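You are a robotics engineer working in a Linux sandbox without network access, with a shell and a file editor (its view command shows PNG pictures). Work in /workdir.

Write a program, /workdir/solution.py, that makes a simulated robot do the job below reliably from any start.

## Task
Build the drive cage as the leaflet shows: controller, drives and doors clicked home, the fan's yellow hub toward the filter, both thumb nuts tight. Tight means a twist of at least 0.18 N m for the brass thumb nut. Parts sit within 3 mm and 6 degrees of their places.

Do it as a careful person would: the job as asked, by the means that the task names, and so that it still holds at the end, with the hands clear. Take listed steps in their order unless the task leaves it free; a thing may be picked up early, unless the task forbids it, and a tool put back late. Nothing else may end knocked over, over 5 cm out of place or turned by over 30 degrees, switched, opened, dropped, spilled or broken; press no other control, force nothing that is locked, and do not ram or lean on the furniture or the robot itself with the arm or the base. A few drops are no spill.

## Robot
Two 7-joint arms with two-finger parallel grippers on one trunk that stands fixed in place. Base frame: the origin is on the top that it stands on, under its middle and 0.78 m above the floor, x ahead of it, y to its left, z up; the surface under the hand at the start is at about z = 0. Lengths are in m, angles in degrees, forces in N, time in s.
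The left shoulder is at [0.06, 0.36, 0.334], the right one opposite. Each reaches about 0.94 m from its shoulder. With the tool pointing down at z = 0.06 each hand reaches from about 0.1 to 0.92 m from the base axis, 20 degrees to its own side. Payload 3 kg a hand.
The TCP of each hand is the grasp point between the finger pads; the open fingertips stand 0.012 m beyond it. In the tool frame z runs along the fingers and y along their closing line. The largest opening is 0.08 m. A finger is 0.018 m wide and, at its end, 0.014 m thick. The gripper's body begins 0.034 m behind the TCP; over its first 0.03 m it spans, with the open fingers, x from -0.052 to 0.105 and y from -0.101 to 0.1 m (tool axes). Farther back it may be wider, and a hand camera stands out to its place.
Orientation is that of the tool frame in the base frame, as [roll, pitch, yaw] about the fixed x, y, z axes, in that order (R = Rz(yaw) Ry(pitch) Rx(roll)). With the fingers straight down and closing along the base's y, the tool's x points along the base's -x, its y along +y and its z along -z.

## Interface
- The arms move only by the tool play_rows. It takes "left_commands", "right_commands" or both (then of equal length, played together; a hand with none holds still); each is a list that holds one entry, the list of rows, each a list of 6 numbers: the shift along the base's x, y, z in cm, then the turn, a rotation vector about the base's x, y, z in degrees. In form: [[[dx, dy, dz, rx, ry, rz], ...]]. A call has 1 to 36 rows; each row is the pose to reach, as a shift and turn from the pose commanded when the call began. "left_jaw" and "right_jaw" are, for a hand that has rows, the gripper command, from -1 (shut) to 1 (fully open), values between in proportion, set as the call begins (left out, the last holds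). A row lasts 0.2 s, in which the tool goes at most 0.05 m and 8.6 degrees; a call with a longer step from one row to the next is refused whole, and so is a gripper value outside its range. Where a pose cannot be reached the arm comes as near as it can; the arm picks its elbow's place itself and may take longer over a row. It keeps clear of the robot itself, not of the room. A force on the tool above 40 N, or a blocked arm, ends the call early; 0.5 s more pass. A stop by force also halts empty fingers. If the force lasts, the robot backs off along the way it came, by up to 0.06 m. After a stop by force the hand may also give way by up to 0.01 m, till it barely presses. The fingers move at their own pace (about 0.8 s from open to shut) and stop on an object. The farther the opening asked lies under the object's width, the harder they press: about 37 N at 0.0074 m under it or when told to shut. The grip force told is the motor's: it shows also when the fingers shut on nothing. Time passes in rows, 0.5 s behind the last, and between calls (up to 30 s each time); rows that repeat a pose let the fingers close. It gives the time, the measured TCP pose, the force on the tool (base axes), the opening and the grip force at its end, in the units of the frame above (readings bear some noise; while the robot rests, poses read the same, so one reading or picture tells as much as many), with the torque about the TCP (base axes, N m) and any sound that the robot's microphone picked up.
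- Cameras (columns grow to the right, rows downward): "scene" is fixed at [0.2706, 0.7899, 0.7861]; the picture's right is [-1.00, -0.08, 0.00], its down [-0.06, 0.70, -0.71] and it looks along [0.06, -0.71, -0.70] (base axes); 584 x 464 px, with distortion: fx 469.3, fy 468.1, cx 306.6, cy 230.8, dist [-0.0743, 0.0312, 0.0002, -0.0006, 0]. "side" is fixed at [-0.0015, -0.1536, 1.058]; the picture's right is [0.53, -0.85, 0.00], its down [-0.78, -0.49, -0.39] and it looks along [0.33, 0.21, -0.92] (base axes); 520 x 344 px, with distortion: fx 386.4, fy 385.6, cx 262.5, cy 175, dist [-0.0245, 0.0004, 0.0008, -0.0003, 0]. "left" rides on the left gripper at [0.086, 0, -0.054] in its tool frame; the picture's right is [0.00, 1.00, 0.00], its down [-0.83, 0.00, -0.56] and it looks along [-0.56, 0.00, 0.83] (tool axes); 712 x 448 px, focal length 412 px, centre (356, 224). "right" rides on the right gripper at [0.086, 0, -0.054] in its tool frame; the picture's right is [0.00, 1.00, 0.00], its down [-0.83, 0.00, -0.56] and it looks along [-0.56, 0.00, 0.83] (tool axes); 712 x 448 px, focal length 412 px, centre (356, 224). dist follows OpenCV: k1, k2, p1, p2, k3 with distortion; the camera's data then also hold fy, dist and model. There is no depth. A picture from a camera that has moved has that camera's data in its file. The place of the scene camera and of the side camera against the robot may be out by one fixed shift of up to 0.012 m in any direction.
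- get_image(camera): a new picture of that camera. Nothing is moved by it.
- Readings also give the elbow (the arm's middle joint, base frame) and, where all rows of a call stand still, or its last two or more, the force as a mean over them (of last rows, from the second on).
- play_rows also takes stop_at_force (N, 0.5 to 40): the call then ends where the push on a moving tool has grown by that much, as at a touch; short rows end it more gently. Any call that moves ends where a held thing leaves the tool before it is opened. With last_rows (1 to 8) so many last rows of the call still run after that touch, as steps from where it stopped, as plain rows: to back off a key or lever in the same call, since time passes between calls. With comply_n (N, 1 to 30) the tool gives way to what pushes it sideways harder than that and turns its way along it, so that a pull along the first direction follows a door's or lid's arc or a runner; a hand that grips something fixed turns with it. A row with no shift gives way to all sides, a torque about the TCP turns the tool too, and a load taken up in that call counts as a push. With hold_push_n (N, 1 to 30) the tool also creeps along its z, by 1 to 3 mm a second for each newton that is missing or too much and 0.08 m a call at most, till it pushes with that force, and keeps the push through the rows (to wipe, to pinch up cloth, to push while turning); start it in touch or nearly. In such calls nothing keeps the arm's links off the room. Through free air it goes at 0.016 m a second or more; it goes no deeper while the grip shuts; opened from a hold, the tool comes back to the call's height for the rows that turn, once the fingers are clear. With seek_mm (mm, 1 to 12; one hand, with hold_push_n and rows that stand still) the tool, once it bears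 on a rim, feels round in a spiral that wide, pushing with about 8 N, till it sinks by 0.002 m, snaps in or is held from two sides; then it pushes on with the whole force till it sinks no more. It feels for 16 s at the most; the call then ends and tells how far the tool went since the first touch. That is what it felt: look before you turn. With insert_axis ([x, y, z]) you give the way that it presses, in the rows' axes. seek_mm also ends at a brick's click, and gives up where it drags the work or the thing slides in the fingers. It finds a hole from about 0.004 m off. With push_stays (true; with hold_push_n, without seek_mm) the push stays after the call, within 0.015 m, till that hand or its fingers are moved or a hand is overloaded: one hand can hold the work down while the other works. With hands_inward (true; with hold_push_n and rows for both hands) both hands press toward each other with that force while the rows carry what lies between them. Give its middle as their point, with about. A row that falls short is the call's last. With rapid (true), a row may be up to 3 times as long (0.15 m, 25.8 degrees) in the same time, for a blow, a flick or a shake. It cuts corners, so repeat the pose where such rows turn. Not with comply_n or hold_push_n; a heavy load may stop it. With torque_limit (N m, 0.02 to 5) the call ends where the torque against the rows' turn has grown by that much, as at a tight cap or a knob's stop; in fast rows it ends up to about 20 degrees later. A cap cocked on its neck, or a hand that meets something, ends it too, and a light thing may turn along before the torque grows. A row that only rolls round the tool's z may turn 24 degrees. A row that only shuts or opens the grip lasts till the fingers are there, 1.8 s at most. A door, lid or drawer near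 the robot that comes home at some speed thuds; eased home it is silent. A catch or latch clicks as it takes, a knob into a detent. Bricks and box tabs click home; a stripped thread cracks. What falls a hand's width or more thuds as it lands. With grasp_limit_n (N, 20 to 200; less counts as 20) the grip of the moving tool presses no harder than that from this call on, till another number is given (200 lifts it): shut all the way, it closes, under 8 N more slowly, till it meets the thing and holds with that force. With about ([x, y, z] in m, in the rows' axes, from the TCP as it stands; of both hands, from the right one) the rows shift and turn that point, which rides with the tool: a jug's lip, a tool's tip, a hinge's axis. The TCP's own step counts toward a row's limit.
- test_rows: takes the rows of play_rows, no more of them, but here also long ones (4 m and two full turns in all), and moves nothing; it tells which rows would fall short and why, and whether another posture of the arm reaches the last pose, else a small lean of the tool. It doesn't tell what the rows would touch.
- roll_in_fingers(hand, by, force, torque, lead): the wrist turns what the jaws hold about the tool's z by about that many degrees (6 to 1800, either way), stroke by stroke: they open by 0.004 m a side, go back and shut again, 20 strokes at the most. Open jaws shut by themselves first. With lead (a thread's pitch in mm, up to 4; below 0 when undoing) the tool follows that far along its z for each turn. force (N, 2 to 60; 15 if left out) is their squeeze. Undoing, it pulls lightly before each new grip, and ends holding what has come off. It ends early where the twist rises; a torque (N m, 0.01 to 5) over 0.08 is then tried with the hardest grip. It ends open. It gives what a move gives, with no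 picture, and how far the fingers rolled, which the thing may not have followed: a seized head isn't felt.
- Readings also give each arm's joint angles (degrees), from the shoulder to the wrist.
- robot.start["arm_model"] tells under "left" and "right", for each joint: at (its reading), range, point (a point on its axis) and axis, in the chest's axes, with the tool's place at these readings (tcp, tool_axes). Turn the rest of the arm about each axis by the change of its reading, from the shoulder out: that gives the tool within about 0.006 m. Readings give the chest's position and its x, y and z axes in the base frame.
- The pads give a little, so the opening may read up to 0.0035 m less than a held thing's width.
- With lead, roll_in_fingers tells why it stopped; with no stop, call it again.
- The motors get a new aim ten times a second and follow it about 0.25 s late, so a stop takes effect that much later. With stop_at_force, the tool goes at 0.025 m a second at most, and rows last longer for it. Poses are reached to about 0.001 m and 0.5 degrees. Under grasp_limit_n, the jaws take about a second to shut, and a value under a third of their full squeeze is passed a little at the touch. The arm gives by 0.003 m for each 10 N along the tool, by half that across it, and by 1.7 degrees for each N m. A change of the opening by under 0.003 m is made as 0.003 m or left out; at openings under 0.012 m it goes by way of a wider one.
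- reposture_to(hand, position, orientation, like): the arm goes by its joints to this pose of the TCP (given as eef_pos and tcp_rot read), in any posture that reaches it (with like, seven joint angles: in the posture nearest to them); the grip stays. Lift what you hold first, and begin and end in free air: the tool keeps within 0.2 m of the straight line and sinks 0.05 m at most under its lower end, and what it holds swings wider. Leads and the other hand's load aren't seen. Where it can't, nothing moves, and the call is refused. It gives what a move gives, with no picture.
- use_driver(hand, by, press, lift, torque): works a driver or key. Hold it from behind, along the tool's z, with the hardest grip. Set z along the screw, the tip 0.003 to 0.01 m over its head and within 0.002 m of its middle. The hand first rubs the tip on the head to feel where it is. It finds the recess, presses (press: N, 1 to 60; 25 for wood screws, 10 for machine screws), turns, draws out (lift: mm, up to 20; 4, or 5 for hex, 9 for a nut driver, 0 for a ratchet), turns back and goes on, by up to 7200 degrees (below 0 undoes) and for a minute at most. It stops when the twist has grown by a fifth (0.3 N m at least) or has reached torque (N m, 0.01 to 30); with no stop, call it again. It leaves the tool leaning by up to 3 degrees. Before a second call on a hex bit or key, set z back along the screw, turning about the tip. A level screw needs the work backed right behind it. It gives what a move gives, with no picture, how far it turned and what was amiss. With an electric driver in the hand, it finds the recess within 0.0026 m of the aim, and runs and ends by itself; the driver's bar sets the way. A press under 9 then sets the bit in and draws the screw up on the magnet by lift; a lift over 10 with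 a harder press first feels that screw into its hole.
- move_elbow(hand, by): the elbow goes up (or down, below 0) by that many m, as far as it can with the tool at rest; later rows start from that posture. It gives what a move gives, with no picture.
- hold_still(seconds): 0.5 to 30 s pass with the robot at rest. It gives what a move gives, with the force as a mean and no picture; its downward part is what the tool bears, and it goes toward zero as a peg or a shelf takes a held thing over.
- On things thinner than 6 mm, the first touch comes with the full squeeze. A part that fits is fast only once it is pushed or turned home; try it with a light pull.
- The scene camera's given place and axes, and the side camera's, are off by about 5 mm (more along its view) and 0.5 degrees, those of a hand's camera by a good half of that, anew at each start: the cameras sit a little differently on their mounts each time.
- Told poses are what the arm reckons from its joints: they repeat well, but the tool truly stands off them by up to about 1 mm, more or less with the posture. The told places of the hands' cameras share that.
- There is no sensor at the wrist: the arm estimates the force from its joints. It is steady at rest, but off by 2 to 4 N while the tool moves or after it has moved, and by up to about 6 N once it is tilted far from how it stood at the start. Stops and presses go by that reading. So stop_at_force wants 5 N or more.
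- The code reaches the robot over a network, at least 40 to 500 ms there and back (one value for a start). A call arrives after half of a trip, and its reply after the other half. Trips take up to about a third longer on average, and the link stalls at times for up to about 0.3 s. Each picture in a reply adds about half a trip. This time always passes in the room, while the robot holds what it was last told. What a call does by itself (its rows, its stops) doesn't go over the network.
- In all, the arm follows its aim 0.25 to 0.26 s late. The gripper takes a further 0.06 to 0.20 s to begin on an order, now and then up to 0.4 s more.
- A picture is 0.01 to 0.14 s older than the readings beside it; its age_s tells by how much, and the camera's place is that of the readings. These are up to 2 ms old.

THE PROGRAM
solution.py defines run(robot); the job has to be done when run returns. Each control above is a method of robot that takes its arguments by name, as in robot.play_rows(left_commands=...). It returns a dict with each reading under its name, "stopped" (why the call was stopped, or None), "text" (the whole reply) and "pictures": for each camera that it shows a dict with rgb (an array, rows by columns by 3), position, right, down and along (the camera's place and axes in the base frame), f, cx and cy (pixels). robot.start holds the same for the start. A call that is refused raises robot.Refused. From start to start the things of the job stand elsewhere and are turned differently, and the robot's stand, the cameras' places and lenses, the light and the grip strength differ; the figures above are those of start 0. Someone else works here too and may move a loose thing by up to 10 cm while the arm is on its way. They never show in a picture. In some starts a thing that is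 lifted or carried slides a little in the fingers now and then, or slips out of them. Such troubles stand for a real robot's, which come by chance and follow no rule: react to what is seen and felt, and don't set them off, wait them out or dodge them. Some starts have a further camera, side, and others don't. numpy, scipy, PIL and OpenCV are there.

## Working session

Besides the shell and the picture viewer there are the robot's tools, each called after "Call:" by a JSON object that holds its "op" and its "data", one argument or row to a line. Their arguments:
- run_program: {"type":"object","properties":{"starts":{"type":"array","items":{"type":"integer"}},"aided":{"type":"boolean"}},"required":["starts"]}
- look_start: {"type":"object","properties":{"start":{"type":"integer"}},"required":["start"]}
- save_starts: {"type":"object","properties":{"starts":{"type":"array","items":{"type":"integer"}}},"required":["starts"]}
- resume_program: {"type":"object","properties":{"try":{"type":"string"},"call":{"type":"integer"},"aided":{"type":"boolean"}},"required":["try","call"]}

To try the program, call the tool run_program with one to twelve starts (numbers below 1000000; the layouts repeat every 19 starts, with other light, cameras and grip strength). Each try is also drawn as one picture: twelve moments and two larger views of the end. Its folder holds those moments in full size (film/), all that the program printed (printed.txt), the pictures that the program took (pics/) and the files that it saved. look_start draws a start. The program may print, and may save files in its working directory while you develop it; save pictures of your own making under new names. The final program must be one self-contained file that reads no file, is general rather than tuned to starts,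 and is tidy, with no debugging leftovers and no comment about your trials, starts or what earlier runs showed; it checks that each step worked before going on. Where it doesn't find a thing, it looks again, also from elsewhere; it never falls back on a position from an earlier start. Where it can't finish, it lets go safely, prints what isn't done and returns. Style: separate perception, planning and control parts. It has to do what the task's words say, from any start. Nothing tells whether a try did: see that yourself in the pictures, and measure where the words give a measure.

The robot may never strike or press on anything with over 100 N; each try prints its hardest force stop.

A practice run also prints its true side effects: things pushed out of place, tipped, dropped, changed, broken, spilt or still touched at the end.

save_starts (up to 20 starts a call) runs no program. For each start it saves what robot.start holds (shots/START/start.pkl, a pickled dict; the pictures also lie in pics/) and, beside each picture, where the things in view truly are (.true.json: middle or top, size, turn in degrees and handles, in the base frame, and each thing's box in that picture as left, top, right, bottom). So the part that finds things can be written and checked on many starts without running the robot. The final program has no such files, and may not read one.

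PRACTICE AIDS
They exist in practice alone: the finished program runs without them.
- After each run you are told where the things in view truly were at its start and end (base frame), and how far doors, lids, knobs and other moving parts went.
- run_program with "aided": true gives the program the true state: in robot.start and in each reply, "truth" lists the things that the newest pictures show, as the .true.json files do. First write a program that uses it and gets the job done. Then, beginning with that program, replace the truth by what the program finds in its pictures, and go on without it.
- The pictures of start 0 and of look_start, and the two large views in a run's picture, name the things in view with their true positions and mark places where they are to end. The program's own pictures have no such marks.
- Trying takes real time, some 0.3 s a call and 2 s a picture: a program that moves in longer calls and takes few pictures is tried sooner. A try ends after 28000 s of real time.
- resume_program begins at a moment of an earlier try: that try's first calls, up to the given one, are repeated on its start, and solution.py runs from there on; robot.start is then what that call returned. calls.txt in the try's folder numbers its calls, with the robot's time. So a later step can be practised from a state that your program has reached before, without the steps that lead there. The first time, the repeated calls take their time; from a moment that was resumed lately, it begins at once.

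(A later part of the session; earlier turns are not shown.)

```bash
cd /workdir && ps aux | grep "sim\|par.sh" | grep -v grep | cut -c1-200; cat src/i_planner.py
```

```text
agent    16004  0.0  0.1   5260  4188 ?        S    13:19   0:00 /bin/bash dev/par.sh 1 2 3 4 5 6 7 8 9 10 11 12 13 14 15 16 17 18 0
agent    16008  0.0  0.0   3528  2404 ?        S    13:19   0:00 xargs -P 2 -n 1 timeout 400 python3 /workdir/dev/sim.py
agent    16069  0.0  0.0   7696  3256 ?        S    13:20   0:00 timeout 400 python3 /workdir/dev/sim.py 3
agent    16094  0.0  0.0   7696  3248 ?        S    13:21   0:00 timeout 400 python3 /workdir/dev/sim.py 4


# --- Ways for the arms.

CRUISE = 0.19  # nothing but the leaflet is higher than this
HOVER = 0.008  # a part is lined up this far over its mouth
LIFT = 0.025  # a part that is picked up is raised this far with care
FINGERTIP = 0.0122
NUT_OPENING, NUT_HOLD = 0.036, 0.0105  # the fingers around a nut on its stud, and the TCP over its middle
NUT_START = 0.005  # a nut meets the thread a little more than this over its seat
PRESS_POINTS = {"controller": (-3.2, 0, 55), "drive": (0, 0, 50), "fan": (0, 0, 35), "filter": (0, -16, 64.2),
                "door": (0, -11, 14.4), "bar": (0, 0, 4)}
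AIMS = ("ready", "upright", "elsewhere")  # why a part is set down: to go in next, to turn it, or only to free it
ROUTE_MARGIN, LINK_MARGIN, HAND_MARGIN, ARMS_MARGIN = 0.015, 0.005, 0.0008, 0.015
MOST_LEAN = 52  # degrees from straight down
DRAG = 0.045  # how far a part that no hand can take is dragged at a time
PATIENCE = 10.0  # seconds of computing after which a search for ways makes do with what it has
BODY_MARGIN = 0.032  # the robot may stop a wrist that comes this near to its mast or to the other arm's base
PARKING_SPOTS = ((0.4, 0.42, 0.42), (0.3, 0.42, 0.55), (0.25, 0.42, 0.7), (0.25, 0.3, 0.7), (0.3, 0.58, 0.62))


def trace(start, *goals, step=0.012, turn_step=6.0):
    """Poses in even steps along straight lines through the goals."""
    poses = []
    for goal in goals:
        distance, angle = gap_between(start, goal)
        count = int(max(1, np.ceil(distance / step), np.ceil(angle / turn_step)))
        poses += blend(start, goal, np.arange(1, count + 1) / count)
        start = goal
    return poses


def raised(pose, gear, height=CRUISE):
    """The pose straight above, at which all of the gear is at least at that height."""
    return shift(z=max(0.0, height - gear.at(pose).bottom())) @ pose


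def spread_out(postures, apart):
    """Those postures that differ by so many degrees from all before them."""
    kept = np.ones(len(postures), bool)
    for index, posture in enumerate(postures):
        if kept[index]:
            kept[index + 1:] &= np.abs(postures[index + 1:] - posture).max(1) > apart
    return postures[kept]


def patiently(options, seconds=PATIENCE):
    """Yields options until so much time has been spent on them."""
    end = time.process_time() + seconds
    return itertools.takewhile(lambda _: time.process_time() < end, options)


def lean_of(tool):
    return 180 - tilt_of(tool)


def resting(kind, pose):
    """The pose in which a part is turned the same way, and touches the table under the origin."""
    turned = frame((0, 0, 0), pose[:3, :3])
    return shift(z=-carry(turned, SHAPES[kind].corners)[:, 2].min()) @ turned


class Way:
    """A stretch of tool poses. The arm comes to the first one through free air with `gear` (its hand and load),
    and goes on in straight lines; `checks` are pairs of boxes (hand, room) that must stay apart there."""

    def __init__(self, arm, poses, gear, checks=()):
        self.arm, self.poses, self.gear, self.checks = arm, poses, gear, checks
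        self.postures, self.cost, self.effort = None, np.inf, np.inf  # the effort leaves out the journey to it


class Planner:
    def __init__(self, scene, arms):
        self.scene, self.arms = scene, arms
        self.stows = {arm: self.find_stows(arm) for arm in arms}

    def room(self, without=()):
        return sum((arm.body.base for arm in self.arms), self.scene.boxes(without))

    def partner(self, arm):
        return next(other for other in self.arms if other is not arm)

    @staticmethod
    def sweep(arm, postures, gear):
        """The room that an arm and its gear take in some postures, without the shoulder."""
        return arm.body.boxes(postures, slice(1, None)) + gear.at(arm.linkage.state(postures)[0])

    def whole_sweep(self, arm, postures, gear):
        return self.sweep(arm, postures, gear) + arm.body.boxes(postures, slice(1))

    def find_stows(self, arm):
        """Postures in which an arm can wait, the easiest first, each with the room that it takes."""
        postures = [spread_out(arm.linkage.postures(shift(x, y * arm.side, z) @ DOWN), 18) for x, y, z in PARKING_SPOTS]
        costs = np.concatenate([arm.linkage.strain(q) + 0.12 * rank for rank, q in enumerate(postures)])
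        return [(q, self.sweep(arm, q, hand_boxes(0.08)), arm.body.boxes(q, slice(1)))
                for q in np.vstack(postures)[np.argsort(costs)][:np.sum(costs < 1.6)] if abs(q[0]) < 100]

    def free_stows(self, arm, avoid, room):
        """Yields the rank and posture of each stow that stays clear of both rooms."""
        for rank, (posture, limb, shoulder) in enumerate(self.stows[arm]):
            if avoid.clears(shoulder) and avoid.clears(limb) and limb.clears(room, 0.02):
                yield rank, posture

    def hindrance(self, way, postures, room):
        """What it costs to get the other arm out of a way; infinite where that can't be done."""
        needed = self.whole_sweep(way.arm, postures, way.gear).grown(ARMS_MARGIN / MM + 4)
        return next((0.3 * (rank > 0) for rank, _ in self.free_stows(self.partner(way.arm), needed, room)), np.inf)

    def paths(self, way, starts):
        return way.arm.linkage.follow(starts, trace(way.poses[0], *way.poses[1:], step=0.04, turn_step=10))

    def solve(self, way, room, avoid=None):
        """Chooses the postures for a way. Returns it, or None where there are none. The other arm is taken to
        stand aside, unless the room that it keeps is given as `avoid`."""
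        arm, linkage, room = way.arm, way.arm.linkage, room + (avoid or NO_BOXES)
        headroom = way.gear.at(way.poses[0]).clearance(room, far=ROUTE_MARGIN + 0.003)
        if headroom < 0.007 or not all(hand.clears(around, HAND_MARGIN) for hand, around in way.checks):
            return None
        paths = self.paths(way, spread_out(linkage.postures(way.poses[0]), 8))
        journeys = np.abs(paths[:, 0] - arm.q).max(1) / 300
        costs = (linkage.strain(paths.reshape(-1, 7)).reshape(paths.shape[:2]).max(1) + journeys
                 + 30 * (ROUTE_MARGIN + 0.003 - headroom))
        for batch in np.split(np.argsort(costs), [2, 12]):
            batch = batch[costs[batch] < min(way.cost, 4.0)]
            gaps = arm.body.gaps(paths[batch], room, ROUTE_MARGIN + 0.003)
            for index, gap in zip(batch, gaps):
                cost = costs[index] + 30 * (ROUTE_MARGIN + 0.003 - gap[0])
                if gap.min() > LINK_MARGIN and gap[0] > 0.007 and cost < way.cost:
                    wrist = arm.body.boxes(paths[index], slice(3, None))
                    cost += 60 * (BODY_MARGIN - wrist.clearance(self.partner(arm).body.base + MAST, BODY_MARGIN))
                    cost += 0.0 if avoid else self.hindrance(way, paths[index], room)
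                    if cost < way.cost:
                        way.postures, way.cost, way.effort = paths[index], cost, cost - journeys[index]
        return way if way.postures is not None else None

    def shortcut(self, way, room):
        """The postures of a short straight move to the start of a way, where that does as well as a route."""
        arm = way.arm
        distance, angle = gap_between(arm.aim, way.poses[0])
        if distance > 0.2 or angle > 45:
            return None
        paths = self.paths(Way(arm, [arm.aim] + way.poses, way.gear), arm.q)
        onward = paths[:, -len(way.postures):].reshape(-1, 7)
        margin = min(ROUTE_MARGIN, arm.gear().at([arm.aim, way.poses[0]]).clearance(room) - MM)
        if (not len(paths) or arm.linkage.strain(onward).max() > way.cost + 0.3
                or arm.body.gaps(paths, room, 0.01).min() < LINK_MARGIN
                or not arm.gear().at(trace(arm.aim, way.poses[0])).clears(room, margin)):
            return None
        return paths[0]

    # Routes through free air: straight lines in the joints.

    def swing(self, arm, a, b):
        return a + np.linspace(0, 1, 2 + int(np.abs(b - a).max() / 4))[:, None] * (b - a)

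    def passable(self, arm, a, b, gear, room, margin):
        postures = self.swing(arm, a, b)
        points = arm.linkage.state(postures)[0][:, :3, 3]
        line = unit(points[-1] - points[0])
        along = np.clip((points - points[0]) @ line, 0, np.linalg.norm(points[-1] - points[0]))
        return (np.linalg.norm(points - points[0] - np.outer(along, line), axis=1).max() < 0.17
                and points[:, 2].min() > points[[0, -1], 2].min() - 0.035
                and self.sweep(arm, postures, gear).clears(room, margin))

    def stopovers(self, arm, goal, gear, room, count):
        """Free postures that a route to the goal may pass through: above both ends, and around the line between."""
        lifted = [q for end in (arm.q, goal) for tool in arm.linkage.state(end)[0] for path in arm.linkage.follow(
            end, [shift(z=z) @ tool for z in (0.04, 0.08, 0.12, 0.16)]) for q in path[2::2]]
        random = np.random.default_rng(count)
        shares = random.uniform(-0.1, 1.1, (6 * count, 1))
        spread = np.array([18, 18, 14, 18, 14, 18, 20]) * np.linspace(0.4, 1.0 + count / 60, len(shares))[:, None]
        postures = arm.q + shares * (goal - arm.q) + spread * random.normal(size=spread.shape)
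        tools, most = arm.linkage.state(postures)[0], max(1.6, *arm.linkage.strain(np.array([arm.q, goal])))
        postures = postures[(arm.linkage.leeway(postures) > 8) & (tools[:, 2, 2] < -0.4) & (tools[:, 2, 3] > CRUISE)
                            & (arm.linkage.strain(postures) < most)]
        postures = [*lifted, *(stow[0] for stow in self.stows[arm][:3]), *postures]
        return list(itertools.islice((q for q in postures if self.sweep(arm, q, gear).clears(room, 0.02)), count))

    def route(self, arm, goal, gear, room, banned=()):
        """The postures by which the arm gets to a goal posture, or None. It doesn't begin with a banned one."""
        margin = min(ROUTE_MARGIN, self.sweep(arm, np.array([arm.q, goal]), gear).clearance(room) - 0.002)
        if margin < -0.012:
            return None
        if not banned and self.passable(arm, arm.q, goal, gear, room, margin):
            return [goal]
        for count in (40, 120):
            stops = [arm.q, goal] + self.stopovers(arm, goal, gear, room, count)
            queue, reached = [(0.0, 0.0, [0])], set()
            while queue:
                _, cost, path = heapq.heappop(queue)
                a, b = stops[path[-2:][0]], stops[path[-1]]
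                if (path[-1] in reached or len(path) == 2 and any(np.abs(b - q).max() < 1 for q in banned)
                        or len(path) > 1 and not self.passable(arm, a, b, gear, room, margin)):
                    continue
                if path[-1] == 1:
                    return [stops[i] for i in path[1:]]
                reached.add(path[-1])
                for index in set(range(len(stops))) - reached:
                    total = cost + 30 + np.abs(stops[index] - b).max()
                    onward = np.abs(goal - stops[index]).max() + 30 * (index != 1)
                    heapq.heappush(queue, (total + 1.3 * onward, total, path + [index]))
        return None

    # Ways to look, to stand aside, to pick and to place.

    def viewings(self, arm, target, views, blinds=NO_BOXES, avoid=None):
        """Yields the ways to those views (distance, heading, pitch from straight down) that can be taken."""
        room = self.room([self.partner(arm).load])
        for distance, yaw, pitch in views:
            optic = np.degrees(np.arccos(arm.mount[2, 2]))
            tool = turn("z", yaw) @ turn("y", optic - pitch) @ DOWN
            camera = tool @ arm.mount
            tool[:3, 3] = target - distance * camera[:3, 2] - camera[:3, 3]
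            ray = Boxes.spanning((pm(1), pm(1), (20, distance / MM - 60))).at(tool @ arm.mount)
            if ray.clears(blinds):
                way = self.solve(Way(arm, [tool], arm.gear()), room, avoid)
                if way and way.cost < 2.0:
                    yield way

    def observings(self, way, place):
        """Yields ways for the other hand to see a part that comes along a way into its place, by its face."""
        other, cage = self.partner(way.arm), self.scene.cage
        target = carry(cage.pose, [*place.pose[:2, 3], RIM * MM + 0.03])
        yaw = -other.side * abs(heading(cage.pose))
        views = [(d, yaw + more, pitch) for pitch, more, d in grid((55, 45), (0, 20, -20, 45, -45), (0.33, 0.4))]
        avoid = (self.sweep(way.arm, way.postures, way.gear) + way.arm.boxes()).grown(12)
        return self.viewings(other, target, views, PALM.at(way.poses[1]), avoid)

    def parkings(self, arm, avoid):
        """Yields ways to postures that leave the room `avoid` free."""
        for _, posture in self.free_stows(arm, avoid, self.room([arm.load])):
            way = Way(arm, list(arm.linkage.state(posture)[0]), arm.gear())
            way.postures, way.cost = posture[None], -np.inf
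            yield way

    def picking(self, arm, thing, grasp):
        """The way to a grasp from where the hand's camera sees it, and up again: aslant where something hangs over
        the hand, and outward close to the arm's own base."""
        tool, hand = thing.pose @ grasp.hold, hand_boxes(grasp.opening)
        room, others, gear = self.room(), self.room([thing]), HULLS[thing.kind].at(inverse(grasp.hold)) + hand
        back, up, outward = -tool[:3, 2], np.array([0, 0, 1.0]), (tool[:3, 3] - arm.linkage.shoulder)[:2]
        lifted, top = shift(z=LIFT) @ tool, raised(tool, gear)
        aslant = shift(*back[:2] * min(0.15, (top - lifted)[2, 3] / back[2])) @ top
        if not hand.at(trace(lifted, top)).clears(others, 2 * MM) and gear.at(trace(lifted, aslant)).clears(others, 2 * MM):
            top = aslant
        options = [(away, top, hand) for away in (back * max(0.11, 0.2 - tool[2, 3]), back * 0.11,
                                                  unit(back + up) * 0.12, up * 0.12)]
        if np.linalg.norm(outward) < 0.28:
            options += [(back * far, shift(*unit(outward) * 0.13) @ top, gear) for far in (0.11, 0.07)]
        for away, end, rising in options:
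            entry = shift(*away) @ tool
< truncated lines 258-289 >
...hat will do."""
        room = self.room()
        return min(filter(None, (self.solve(way, room) for way in ways)), default=None,
                   key=lambda way: way.cost + (way.arm is not last) + gap_between(way.arm.aim, way.poses[0])[1] / 100)

    def pressing(self, thing, rise, last):
        """The way of shut fingertips onto a part that stands over its seat: above it, touching it, and home."""
        hand, ways = hand_boxes(0.0), []
        for arm, yaw in grid(self.arms, (90, -90, 0, 180)):
            home = thing.pose @ shift(*np.array(PRESS_POINTS[thing.kind]) * MM) @ shift(z=FINGERTIP) @ turn("z", yaw) @ DOWN
            touch = shift(z=max(rise, 0.0)) @ home
            checks = [(hand.at(shift(z=-2 * MM) @ home), self.room([thing]))]
            ways.append(Way(arm, [raised(touch, hand), touch, home], hand_boxes(arm.gap), checks))
        return self.handiest(ways, last)

    def screwing(self, nut, rise, last):
        """The way of open fingers down around a nut on its stud, with room for the wrist to roll."""
        hand, ways = hand_boxes(NUT_OPENING), []
        for arm, yaw in grid(self.arms, range(0, 360, 45)):
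            tool = shift(*nut.pose[:3, 3]) @ shift(z=max(rise, 0.0) + NUT_HOLD) @ turn("z", yaw) @ DOWN
            ways.append(Way(arm, [raised(tool, hand), tool], hand + ROLLING))
        return self.handiest(ways, last)

    def lowerings(self, arm, thing):
        """Yields ways straight down onto free spots of the table, for a part whose hold isn't known."""
        room, others, size = self.room([thing]), self.neighbours(thing), thing.shape.radius / MM
        gear = hand_boxes(arm.gap) + Boxes.spanning((pm(size), pm(size), (0, 2 * size)))
        for spots in np.split(self.free_spots(arm, thing), [4, 10]):
            for lean, spot, yaw in grid(both_ways(25), spots, both_ways(45, 90, 135) + (180,)):
                tool = shift(*spot) @ turn("z", yaw) @ turn("y", lean) @ DOWN
                tool = shift(z=2 * MM - hand_boxes(0.08).at(tool).bottom()) @ tool
                down = trace(shift(z=0.2) @ tool, tool)
                checks = [(hand_boxes(0.08).at(down), room), (arm.gear().grown(10).at(down), others)]
                if way := self.solve(Way(arm, [raised(tool, gear, 0.05), tool], arm.gear(), checks), room):
                    yield way

    def grasp_options(self, thing, arms, grasps=None, margin=1.3 * HAND_MARGIN):
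        """Triples of a cost, an arm and a grasp that leaves the hand clear of everything, the likeliest first."""
        grasps = [g for g in (grasps_of(thing.kind) if grasps is None else grasps) if lean_of(thing.pose @ g.hold) < MOST_LEAN]
        best = {}
        for grasp, gap in zip(grasps, hand_room(grasps, thing.pose, self.room([thing]))):
            cost = grasp.cost + (lean_of(thing.pose @ grasp.hold) / 50) ** 2 + max(0.0, 0.002 - gap) * 100
            if gap > margin and cost < best.get(grasp.family, (np.inf,))[0]:
                best[grasp.family] = cost, grasp
        options = [(cost + max(0.0, -thing.pose[1, 3] * arm.side) * 3 + self.distrust(thing, arm, grasp), arm, grasp)
                   for cost, grasp in best.values() for arm in arms]
        return sorted(options, key=lambda option: option[0])

    @staticmethod
    def distrust(thing, arm, grasp):
        """What counts against a grasp from the failed tries of the same one, and of any from the same direction."""
        return sum(0.6 * (tried.family == grasp.family) + 0.6 * (tried.hold[:3, 2] @ grasp.hold[:3, 2] > 0.985)
                   for other, tried in thing.tries if other is arm)

    def grasp_again(self, arm, thing, grasp, planned):
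        """The grasp of the same family for a part that was seen anew; None if the part is far from where it was
        planned for, or if none fits."""
        if thing.kind == "nut":
            thing.pose = thing.pose @ turn("z", heading(inverse(thing.pose) @ planned))
        distance, angle = gap_between(planned, thing.pose)
        if distance > 0.015 or angle > 12:
            return None
        family = [g for g in (rough_grasps(thing, grasp.family) if grasp.rough else grasps_of(thing.kind))
                  if g.family == grasp.family and gap_between(thing.pose @ g.hold, planned @ grasp.hold)[1] < 15]
        options = self.grasp_options(thing, [arm], family) or self.grasp_options(thing, [arm], family, HAND_MARGIN / 2)
        return options[0][2] if options else None

    def fetching(self, thing, place, arms, last=None, enough=0.0):
        """The best arm, grasp and way to pick a part so that it can go straight into its place."""
        best = (np.inf, None)
        for cost, arm, grasp in self.grasp_options(thing, arms):
            cost += 0.0 if arm is last else 0.3
            if cost + 0.5 < best[0]:
                placing = self.placing(arm, thing.kind, grasp, place)
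                way = placing and self.picking(arm, thing, grasp)
                if way and cost + way.cost + placing.cost < best[0]:
                    best = cost + way.cost + placing.cost, (thing, grasp, way)
                    if best[0] < enough:
                        break
        return best

    def next_pick(self, things, place, last):
        """The part, grasp and way to pick next: for the place if one will do, else to set it down in a better way.
        None if no hand can take any of the things."""
        plan = min((self.fetching(thing, place, self.arms, last) for thing in things), key=lambda option: option[0])[1]
        if plan:
            return plan
        for limit, aim in grid((1.6, np.inf), AIMS):
            options = [(*option, thing) for thing in things if not (thing.set_down and aim == "elsewhere" and limit < np.inf)
                       for option in self.grasp_options(
                           thing, self.arms, rough_grasps(thing) if aim == "elsewhere" or thing.kind == "nut" else None)]
            for _, thing, grasp, way in patiently(self.easiest_first(options, aim), 2 * PATIENCE):
                if way.effort < limit and self.setting_down(way.arm, thing, grasp, place, aim):
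                    return thing, grasp, way
        return None

    def easiest_first(self, options, aim):
        """Yields the options (cost, arm, grasp, thing) that serve an aim with their ways, by their total cost."""
        solved = []
        for cost, arm, grasp, thing in patiently(sorted(options, key=lambda option: option[0]), 2 * PATIENCE):
            while solved and solved[0][0] < cost + 0.8:
                yield solved.pop(0)
            way = self.stances_for(thing, grasp, aim) and self.picking(arm, thing, grasp)
            if way:
                solved = sorted(solved + [(cost + way.cost, thing, grasp, way)], key=lambda option: option[0])
        yield from solved

    @staticmethod
    def stances_for(thing, grasp, aim):
        """The poses at the table's origin in which a grasp can set a part down for an aim, the most upright first.
        A nut is turned about the fingers' line as far as it will go, and then tips onto its rim or its hub."""
        tilt, fall = tilt_of(thing.pose), 15 * MM if aim == "elsewhere" and thing.kind not in ("door", "nut") else 2 * MM
        if thing.kind == "nut" and grasp.rough:
            limit = {"ready": 62, "upright": min(105, tilt - 30), "elsewhere": 181}[aim]
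            poses = [resting("nut", turn("y", lean) @ DOWN @ inverse(grasp.hold)) for lean in range(-50, 51, 2)]
            poses = sorted((pose for pose in poses if tilt_of(pose) < limit and (aim != "elsewhere" or stays("nut", pose))),
                           key=tilt_of)
        else:
            limit = {"ready": 45 if thing.kind == "door" else 95, "upright": tilt - 10, "elsewhere": tilt + 10}[aim]
            poses = [s.pose for s in sorted(STANCES[thing.kind], key=lambda s: s.tilt) if s.steady and s.tilt < limit]
            if aim == "elsewhere" and tilt > 20:
                poses.append(resting(thing.kind, thing.pose))
        hand = hand_boxes(grasp.released())
        return list(itertools.islice((pose for pose in poses if lean_of(pose @ grasp.hold) < MOST_LEAN
                                      and hand.at(pose @ grasp.hold).bottom() > -fall), 1 if thing.kind == "nut" else None))

    def neighbours(self, thing):
        """The room of all else that stands on the table."""
        fixed = sum((arm.body.base for arm in self.arms), MAST + Boxes.dots(self.scene.clutter))
        return sum((other.boxes() for other in self.scene.things if other is not thing), fixed)

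    def free_spots(self, arm, thing):
        """Points on the table with room around them: those that have the most and lie well for the arm first."""
        (near, far), (right, left) = self.scene.extent
        points = np.array(grid(np.arange(max(near, 0.15), far - 0.08, 0.03), np.arange(right + 0.08, left - 0.08, 0.03)))
        probes = Boxes.spanning((pm(1), pm(1), (2, 100))).at([shift(x, y) for x, y in points])
        gaps, spots = probes.clearances(self.neighbours(thing), far=0.12), []
        costs = (np.linalg.norm(points - [0.48, 0.25 * arm.side], axis=1) - 3 * gaps
                 + 0.5 * np.linalg.norm(points - thing.pose[:2, 3], axis=1) + 0.3 * (gaps < thing.shape.radius + 0.015))
        for index in np.argsort(costs):
            if gaps[index] > thing.shape.radius / 2 + 0.02 and all(np.linalg.norm(points[index] - s) > 0.07 for s in spots):
                spots.append(points[index])
        return np.reshape(spots, (-1, 2))

    def setting_down(self, arm, thing, grasp, place, aim):
        """A pose on the table that serves an aim, and the way to set the part down in it; None if there is none."""
        room, others, hand = self.room([thing]), self.neighbours(thing), hand_boxes(grasp.released())
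        gear, now = hand + HULLS[thing.kind].at(inverse(grasp.hold)), thing.pose @ grasp.hold
        best, tolerated, end = (np.inf, None), 2.2, time.process_time() + PATIENCE
        for stance, spot in grid(self.stances_for(thing, grasp, aim), self.free_spots(arm, thing)[:12]):
            poses = [shift(*spot) @ turn("z", yaw) @ stance for yaw in range(0, 360, 30)]
            for pose in sorted(poses, key=lambda p: gap_between(p @ grasp.hold, now)[1]):
                tool = shift(z=max(0.8 * MM, MM - hand.at(pose @ grasp.hold).bottom())) @ pose @ grasp.hold
                entry, away = raised(tool, gear, 0.1), tool @ shift(z=-0.11)
                checks = [(hand.at(trace(entry, tool, away)), room), (HULLS[thing.kind].grown(12).at(pose), others)]
                way = time.process_time() < end and self.solve(Way(arm, [entry, tool, away], gear, checks), room)
                if way and way.effort < 1.3 and way.cost + 0.9 < best[0]:
                    effort = self.effort_from(thing, pose, place, aim) if stays(thing.kind, pose) else 1.0
                    cost = way.cost + (min(effort, 2.5) if aim == "elsewhere" else effort) + sum(
                        np.all(np.array(gap_between(pose, former)) < (0.05, 45)) for former in thing.set_down)
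                    best = (cost, (pose, way)) if cost < best[0] else best
            if best[0] < tolerated:
                break
            tolerated += 0.4 * (best[1] is not None)
        return best[1]

    def effort_from(self, thing, pose, place, aim):
        """How hard it is to pick a part up from a pose: for its place, or else to turn it more upright."""
        now, thing.pose = thing.pose, pose
        try:
            plan = self.fetching(thing, place, self.arms, enough=3.0)[1]
            if plan:
                hands = hand_boxes(plan[1].opening).at([shift(z=0.01) @ tool for tool in plan[2].poses])
                return plan[2].effort + 150 * (0.008 - hands.clearance(self.room([thing]), far=0.008))
            if aim == "ready":
                return np.inf
            options = [(*option, thing) for option in self.grasp_options(thing, self.arms)]
            return next((0.5 + way.effort for *_, way in self.easiest_first(options, "upright")), np.inf)
        finally:
            thing.pose = now

    def drag_shifts(self, thing):
        """Shifts over the table that run a part into nothing, those that leave the most room around it first."""
        others, hull, (low, high) = self.neighbours(thing), thing.boxes(), np.transpose(self.scene.extent)
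        now, down, shifts = min(hull.clearance(others), 0.0), shift(z=MM - hull.bottom()), []
        for yaw in range(0, 360, 20):
            step = shift(*turn("z", yaw)[:3, 0] * DRAG)
            end = carry(step @ thing.pose, thing.shape.centre)[:2]
            if hull.at(trace(np.eye(4), step)).clears(others, now - MM) and np.all((end > low + 0.08) & (end < high - 0.08)):
                shifts.append((hull.at(down @ step).clearance(others, far=0.1) + 0.05 * min(np.linalg.norm(end), 0.45), step))
        return [step for _, step in sorted(shifts, key=lambda option: -option[0])]

    @staticmethod
    def touches(thing):
        """Poses in which shut fingertips bear on top of a part; upright ones near its middle first."""
        skin, middle, points = carry(thing.pose, skin_of(thing.kind)), carry(thing.pose, thing.shape.centre), []
        for point in middle[:2] + np.array(grid(*[both_ways(0.012, 0.024, 0.036, 0.048, 0.07)] * 2)):
            around = [skin[np.linalg.norm(skin[:, :2] - point - offset, axis=1) < 0.004, 2].max(initial=-1.0)
                      for offset in grid(*[pm(0.005)] * 2)]
            if min(around) > 0 and np.ptp(around) < 0.005:
                points.append([*point, np.mean(around)])
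        tools = [turn("z", yaw) @ turn("y", lean) @ DOWN for yaw, lean in grid(range(0, 360, 15), (*both_ways(21, 27), 45))]
        tips = [finger_boxes(0.0).at(tool).corners().reshape(-1, 3) for tool in tools]
        tools = [shift(*-tip[tip[:, 2] < tip[:, 2].min() + MM].mean(0)) @ tool for tool, tip in zip(tools, tips)]
        touches = sorted((shift(*point) @ tool for point, tool in grid(points, tools)),
                         key=lambda touch: 15 * np.linalg.norm(touch[:2, 3] - middle[:2]) + lean_of(touch) / 50)
        return np.reshape(touches, (-1, 4, 4))

    def dragging(self, thing):
        """The way of shut fingertips onto a part and along with it into more room: above it, on it, and moved."""
        hand, room = hand_boxes(0.0), self.room([thing])

        def gaps(poses):
            return hand.at(poses).clearances(room, far=0.005).reshape(len(poses), len(hand)).min(1)

        touches = self.touches(thing)
        touches = touches[gaps(touches) > 3 * MM]
        for step in patiently(self.drag_shifts(thing)[:8], 3 * PATIENCE):
            for touch in touches[gaps(step @ touches) > 3 * MM][:30]:
                poses = [raised(touch, hand), touch, step @ touch, raised(step @ touch, hand)]
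                if way := self.handiest([Way(arm, poses, hand, [(hand.at(trace(*poses)), room)]) for arm in self.arms], None):
                    return way
        return None
```

```bash
cd /workdir && sed -n 250,290p src/i_planner.py; cat src/j_motion.py
```

```text
        for away, end, rising in options:
            entry = shift(*away) @ tool
            checks = [(hand.at(trace(entry, tool)), room), (hand.at(lifted) + rising.at(trace(lifted, end)), others)]
            if way := self.solve(Way(arm, [entry, tool, lifted, end], hand, checks), room):
                return way
        return None

    def lowest_rise(self, arm, grasp, place, seated):
        """How far over its seat a part still is where the hand can take it no lower; None if that is too high."""
        rises = np.arange(place.drop, (NUT_START if place.kind == "nut" else 0) - 1e-6, -MM)
        hands = hand_boxes(grasp.released()).at([shift(z=z) @ seated @ grasp.hold for z in rises])
        free = hands.clearances(self.room([arm.load]), far=0.004).reshape(len(rises), -1).min(1)
        count = np.cumprod(free > 1.5 * HAND_MARGIN).sum()
        return rises[count - 1] if count else None

    def placing(self, arm, kind, grasp, place, symmetries=None):
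        """The way that brings a held part over its place and as far down as the hand can go."""
        if grasp.rough or kind == "nut" and lean_of(grasp.hold) > 9:
            return None
        room, hand = self.room([arm.load]), hand_boxes(grasp.released())
        gear, best = hand + HULLS[kind].at(inverse(grasp.hold)), None
        for symmetry in symmetries or place.symmetries:
            seated = self.scene.cage.pose @ place.pose @ symmetry
            rise = self.lowest_rise(arm, grasp, place, seated)
            if rise is not None:
                lowest, hover = (shift(z=z) @ seated @ grasp.hold for z in (rise, place.entry + HOVER))
                entry = raised(hover, gear)
                way = self.solve(Way(arm, [entry, hover, lowest], gear, [(hand.at(trace(entry, hover)), room)]), room)
                if way and (best is None or way.cost < best.cost):
                    way.symmetry, best = symmetry, way
        return best

    def handiest(self, ways, last):
        """Of some ways the one that is easiest, with the arm that was used last if that will do."""
        room = self.room()
        return min(filter(None, (self.solve(way, room) for way in ways)), default=None,
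                   key=lambda way: way.cost + (way.arm is not last) + gap_between(way.arm.aim, way.poses[0])[1] / 100)

    def pressing(self, thing, rise, last):
        """The way of shut fingertips onto a part that stands over its seat: above it, touching it, and home."""
        hand, ways = hand_boxes(0.0), []


# ======================================================================================
# Control
# ======================================================================================

EMPTY_GAP = 0.0004  # shut fingers with nothing between them read less than this
TOUCH = 12.0  # newtons for a stop at a touch
NUT_TWIST, NUT_LEAD = 0.3, 1.0  # N m and mm


class Trouble(Exception):
    """A step didn't go as planned."""


class NoWay(Trouble):
    """An arm finds no route, or can't follow a straight line."""


def nearest_rotation(matrix):
    left, _, right = np.linalg.svd(np.asarray(matrix, float))
    return left @ right


def camera_axes(data):
    return nearest_rotation(np.c_[data["right"], data["down"], data["along"]])


class Arm:
    """The state of one arm. `aim` is the commanded pose, `tool` the measured one, and `haven` the last one that a
    route led to."""

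    def __init__(self, hand, start):
        self.hand, self.load, self.grasp, self.opening = hand, None, None, 0.08
        chest = frame(start["chest position"], nearest_rotation(np.transpose(start["chest axes"])))
        self.linkage = Linkage(start["arm_model"][hand], chest)
        self.body = ArmBody(self.linkage)
        self.side = np.sign(self.linkage.shoulder[1])
        self.read(start)
        self.aim = self.haven = self.tool
        self.mount = inverse(self.tool) @ frame(start["pictures"][hand]["position"], camera_axes(start["pictures"][hand]))

    def read(self, reply):
        def value(name):
            return np.array(reply[f"{self.hand}_{name}"], float)

        self.q, self.gap, self.force = value("joint angles"), float(value("finger_gap")), value("force")
        self.tool = frame(value("eef_pos"), Rotation.from_euler("xyz", value("tcp_rot"), degrees=True).as_matrix())
        if self.load:
            self.load.pose = self.tool @ inverse(self.grasp.hold)

    def take(self, thing, grasp):
        """Notes that the fingers hold a thing where it now is."""
        thing.doubts *= thing is self.load
        self.load, self.grasp = thing, copy.copy(grasp)
        self.grasp.hold = inverse(thing.pose) @ self.tool

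    def gear(self):
        """The hand and what it holds, in the tool frame."""
        held = HULLS[self.load.kind].at(inverse(self.grasp.hold)) if self.load else NO_BOXES
        return hand_boxes(self.gap) + held

    def boxes(self):
        return self.body.boxes(self.q) + self.gear().at(self.tool)

    def holds_well(self):
        return self.grasp.fits(self.gap)


class Motion:
    """Moves the arms and takes their pictures."""

    def __init__(self, robot, arms, planner):
        self.robot, self.arms, self.planner = robot, arms, planner
        self.clicks = 0

    def call(self, control, **arguments):
        log_before()  #D
        reply = getattr(self.robot, control)(**arguments)
        for arm in self.arms:
            arm.read(reply)
        self.clicks += any(sound in str(reply.get("heard")) for sound in ("snap", "click"))
        log_reply(control, reply)  #D
        return reply

    def snap(self, arm):
        reply = self.robot.get_image(camera=arm.hand)
        data = reply["pictures"][arm.hand]
        other = self.planner.partner(arm)
        tool = frame(arm.tool[:3, 3], camera_axes(data) @ arm.mount[:3, :3].T)
        fingers = fingers_shape(arm.gap)
        around = MAST + arm.body.base + other.body.base + arm.body.boxes(arm.q, slice(3)) + other.boxes()
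        picture = Picture(data, arm.hand, tool, arm.gap,
                          [(fingers, tool), (fingers_shape(other.gap), other.tool), (PALM_SHAPE, other.tool)],
                          [carry(tool, solid.corners) for solid in fingers.solids] + list(around.corners()))
        log_picture(reply, picture)  #D
        return picture

    def move(self, arm, *goals, step=0.04, guard=None, opening=None):
        """Moves in straight lines through the goals. With `guard` it stops where the force has grown by so many
        newtons, and returns whether it got there."""
        poses = trace(arm.aim, *goals, step=step, turn_step=min(8.0, 400 * step))
        while poses:
            start, batch, poses = arm.aim, poses[:35], poses[35:]
            rows = [np.r_[(p[:3, 3] - start[:3, 3]) * 100, np.degrees(rotation_vector(p[:3, :3] @ start[:3, :3].T))].tolist()
                    for p in batch + batch[-1:]]
            arguments = {f"{arm.hand}_commands": [rows]}
            if guard:
                arguments["stop_at_force"] = guard
            if opening is not None:
                arguments[f"{arm.hand}_jaw"], arm.opening = float(np.clip(opening / 0.04 - 1, -1, 1)), opening
            reply = self.call("play_rows", **arguments)
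            stopped, arm.aim = reply["stopped"], batch[-1]
            if stopped:
                self.stopped_on(arm, trace(start, *batch, step=0.2 * MM), stopped)
                if guard and "the force on the tool" in stopped:
                    return False
                raise Trouble(f"the {arm.hand} arm was stopped: {stopped}")
            distance, angle = gap_between(arm.aim, arm.tool)
            if "out of reach" in reply["text"] and (distance > 0.002 or angle > 1.5):
                arm.aim = arm.tool
                raise NoWay(f"the {arm.hand} arm fell short")
        return True

    @staticmethod
    def stopped_on(arm, line, why):
        """After a stop the commanded pose is the measured one, or the nearest to it on the line."""
        nearest = min(line, key=lambda pose: np.linalg.norm(pose[:3, 3] - arm.tool[:3, 3]))
        arm.aim = nearest if "row's line" in why else arm.tool

    def set_fingers(self, arm, opening):
        if abs(opening - arm.gap) > MM:
            self.move(arm, arm.aim, opening=opening)

    def wipe(self, arm, offset, push):
        """Slides the tool sideways over what it touches, pressing down on it, and lifts it off."""
        rows = [[*(100 * share * offset), 0, 0, 0, 0] for share in np.clip(np.linspace(-0.3, 1.1, 22), 0, 1)]
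        self.call("play_rows", hold_push_n=push, insert_axis=[0, 0, -1], **{f"{arm.hand}_commands": [rows]})
        log(" wiped", arm.tool, arm.force)  #D
        self.call("play_rows", **{f"{arm.hand}_commands": [[[0, 0, 2, 0, 0, 0]] * 3]})
        arm.aim = arm.tool

    def screw(self, arm, degrees):
        """Turns a nut between the fingers clockwise, following its thread. Returns whether the twist rose."""
        reply = self.call("roll_in_fingers", hand=arm.hand, by=float(degrees), force=15, torque=NUT_TWIST, lead=NUT_LEAD)
        self.note_roll(arm)
        log(" roll", reply["text"][:reply["text"].index("t: ")], reply["stopped"], arm.tool)  #D
        return "rose to the torque" in reply["text"]

    def wrench(self, arm, torque):
        """Grips a nut hard and turns it slowly by a few degrees. Returns whether the twist reached a torque."""
        spare = arm.linkage.range[6, 1] - arm.q[6]
        self.move(arm, arm.aim @ turn("z", min(0.0, spare - 45)), opening=NUT_OPENING)
        self.move(arm, arm.aim, opening=0.0)
        rows = [[0, 0, 0, 0, 0, -angle] for angle in range(1, 17)]
        gripped, reply = arm.gap > 0.015, self.call("play_rows", torque_limit=torque, **{f"{arm.hand}_commands": [rows]})
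        self.note_roll(arm)
        self.move(arm, arm.aim, opening=NUT_OPENING)
        return gripped and "the torque grew" in str(reply["stopped"])

    @staticmethod
    def note_roll(arm):
        arm.aim = frame(arm.tool[:3, 3], (arm.aim @ turn("z", heading(inverse(arm.aim) @ arm.tool)))[:3, :3])
        arm.opening = arm.gap

    def swing(self, arm, posture, pose):
        """Goes by the joints to a pose. Returns False if the robot refuses."""
        try:
            reply = self.call("reposture_to", hand=arm.hand, position=pose[:3, 3].tolist(), like=posture.tolist(),
                              orientation=Rotation.from_matrix(pose[:3, :3]).as_euler("xyz", degrees=True).tolist())
        except self.robot.Refused:
            log("refused", arm.hand, arm.q, posture, traceback.format_exc().splitlines()[-1][-260:])  #D
            return False
        log(" swing", arm.hand, np.abs(arm.q - posture).max())  #D
        distance, angle = gap_between(pose, arm.tool)
        arm.aim = pose
        if reply["stopped"] or distance > 0.004 or angle > 2.5:
            arm.aim = arm.tool
            raise Trouble(f"the {arm.hand} arm didn't get there: {reply['stopped']}")
        arm.haven = pose
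        return True

    def swing_partly(self, arm, posture):
        """Goes as much of the way to a posture as the robot agrees to. Returns False if that is none."""
        return any(self.swing(arm, q, arm.linkage.state(q)[0][0])
                   for q in (arm.q + share * (posture - arm.q) for share in (0.5, 0.25)) if np.abs(q - arm.q).max() > 6)

    def reach(self, way, may_disturb=True):
        """Brings an arm to the start of a way. The other arm stands aside where it is too near."""
        arm, planner = way.arm, self.planner
        partner, room, banned, refused = planner.partner(arm), planner.room([arm.load]), [], False
        needed = planner.whole_sweep(arm, way.postures, way.gear)
        for _ in range(14):
            around = room if may_disturb else room + partner.boxes().grown(8)
            near = planner.shortcut(way, around)
            route = [] if near is not None else planner.route(arm, way.postures[0], arm.gear(), around, banned)
            if route is None:
                break
            postures = near if near is not None else np.vstack(
                [planner.swing(arm, a, b) for a, b in zip([arm.q] + route, route)])
            if may_disturb and not self.stand_aside(partner, needed + planner.whole_sweep(arm, postures, arm.gear())):
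                may_disturb = False
                if not (self.stand_aside(partner, needed) or self.park(arm) and self.stand_aside(partner, needed)):
                    break
            elif near is not None:
                self.move(arm, way.poses[0])
                return
            elif self.swing(arm, route[0], way.poses[0] if len(route) == 1 else arm.linkage.state(route[0])[0][0]):
                if len(route) == 1:
                    return
                banned = []
            elif may_disturb and not refused:
                refused = True
                self.park(partner, (needed + planner.whole_sweep(arm, postures, arm.gear())).grown(80))
            elif not self.swing_partly(arm, route[0]):
                banned.append(route[0])
        raise NoWay(f"there is no free way for the {arm.hand} arm")

    def reach_any(self, ways, may_disturb=True):
        """Goes to the first of a few ways that there is a route to; returns it, or None."""
        for way in itertools.islice(ways, 4):
            try:
                self.reach(way, may_disturb)
                return way
            except NoWay:
                pass
        return None

    def park(self, arm, avoid=NO_BOXES):
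        """Takes an arm to a waiting posture outside some room. Returns False if it can't."""
        ways = self.planner.parkings(arm, avoid + self.planner.partner(arm).boxes().grown(12))
        return self.reach_any(ways, may_disturb=False) is not None

    def stand_aside(self, arm, needed):
        """Gets an arm out of the room that the other one needs, by a wide margin if that is possible."""
        return (needed.clears(arm.boxes(), 0.025) or self.park(arm, needed.grown(35))
                or needed.clears(arm.boxes(), 0.7 * ARMS_MARGIN) or self.park(arm, needed.grown(ARMS_MARGIN / MM)))

    def rise(self, arm):
        """Takes a hand up into free air by the first of some straight ways that is clear."""
        room = self.planner.room([arm.load])
        for back in (0.0, 0.04, 0.1):
            away = arm.aim @ shift(z=-back)
            poses = [away, raised(away, arm.gear())]
            hands = hand_boxes(arm.gap).at(trace(arm.aim, *poses))
            if hands.clearance(room) > min(0.0, hand_boxes(arm.gap).at(arm.aim).clearance(room)) - MM:
                break
        else:
            poses = [raised(arm.aim, arm.gear())]
        try:
            self.move(arm, *poses, step=0.02)
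        except NoWay:
            self.park(arm)
        if not self.planner.sweep(arm, arm.q, arm.gear()).clears(room, -5 * MM):
            self.move(arm, arm.haven, step=0.02, guard=TOUCH)
```

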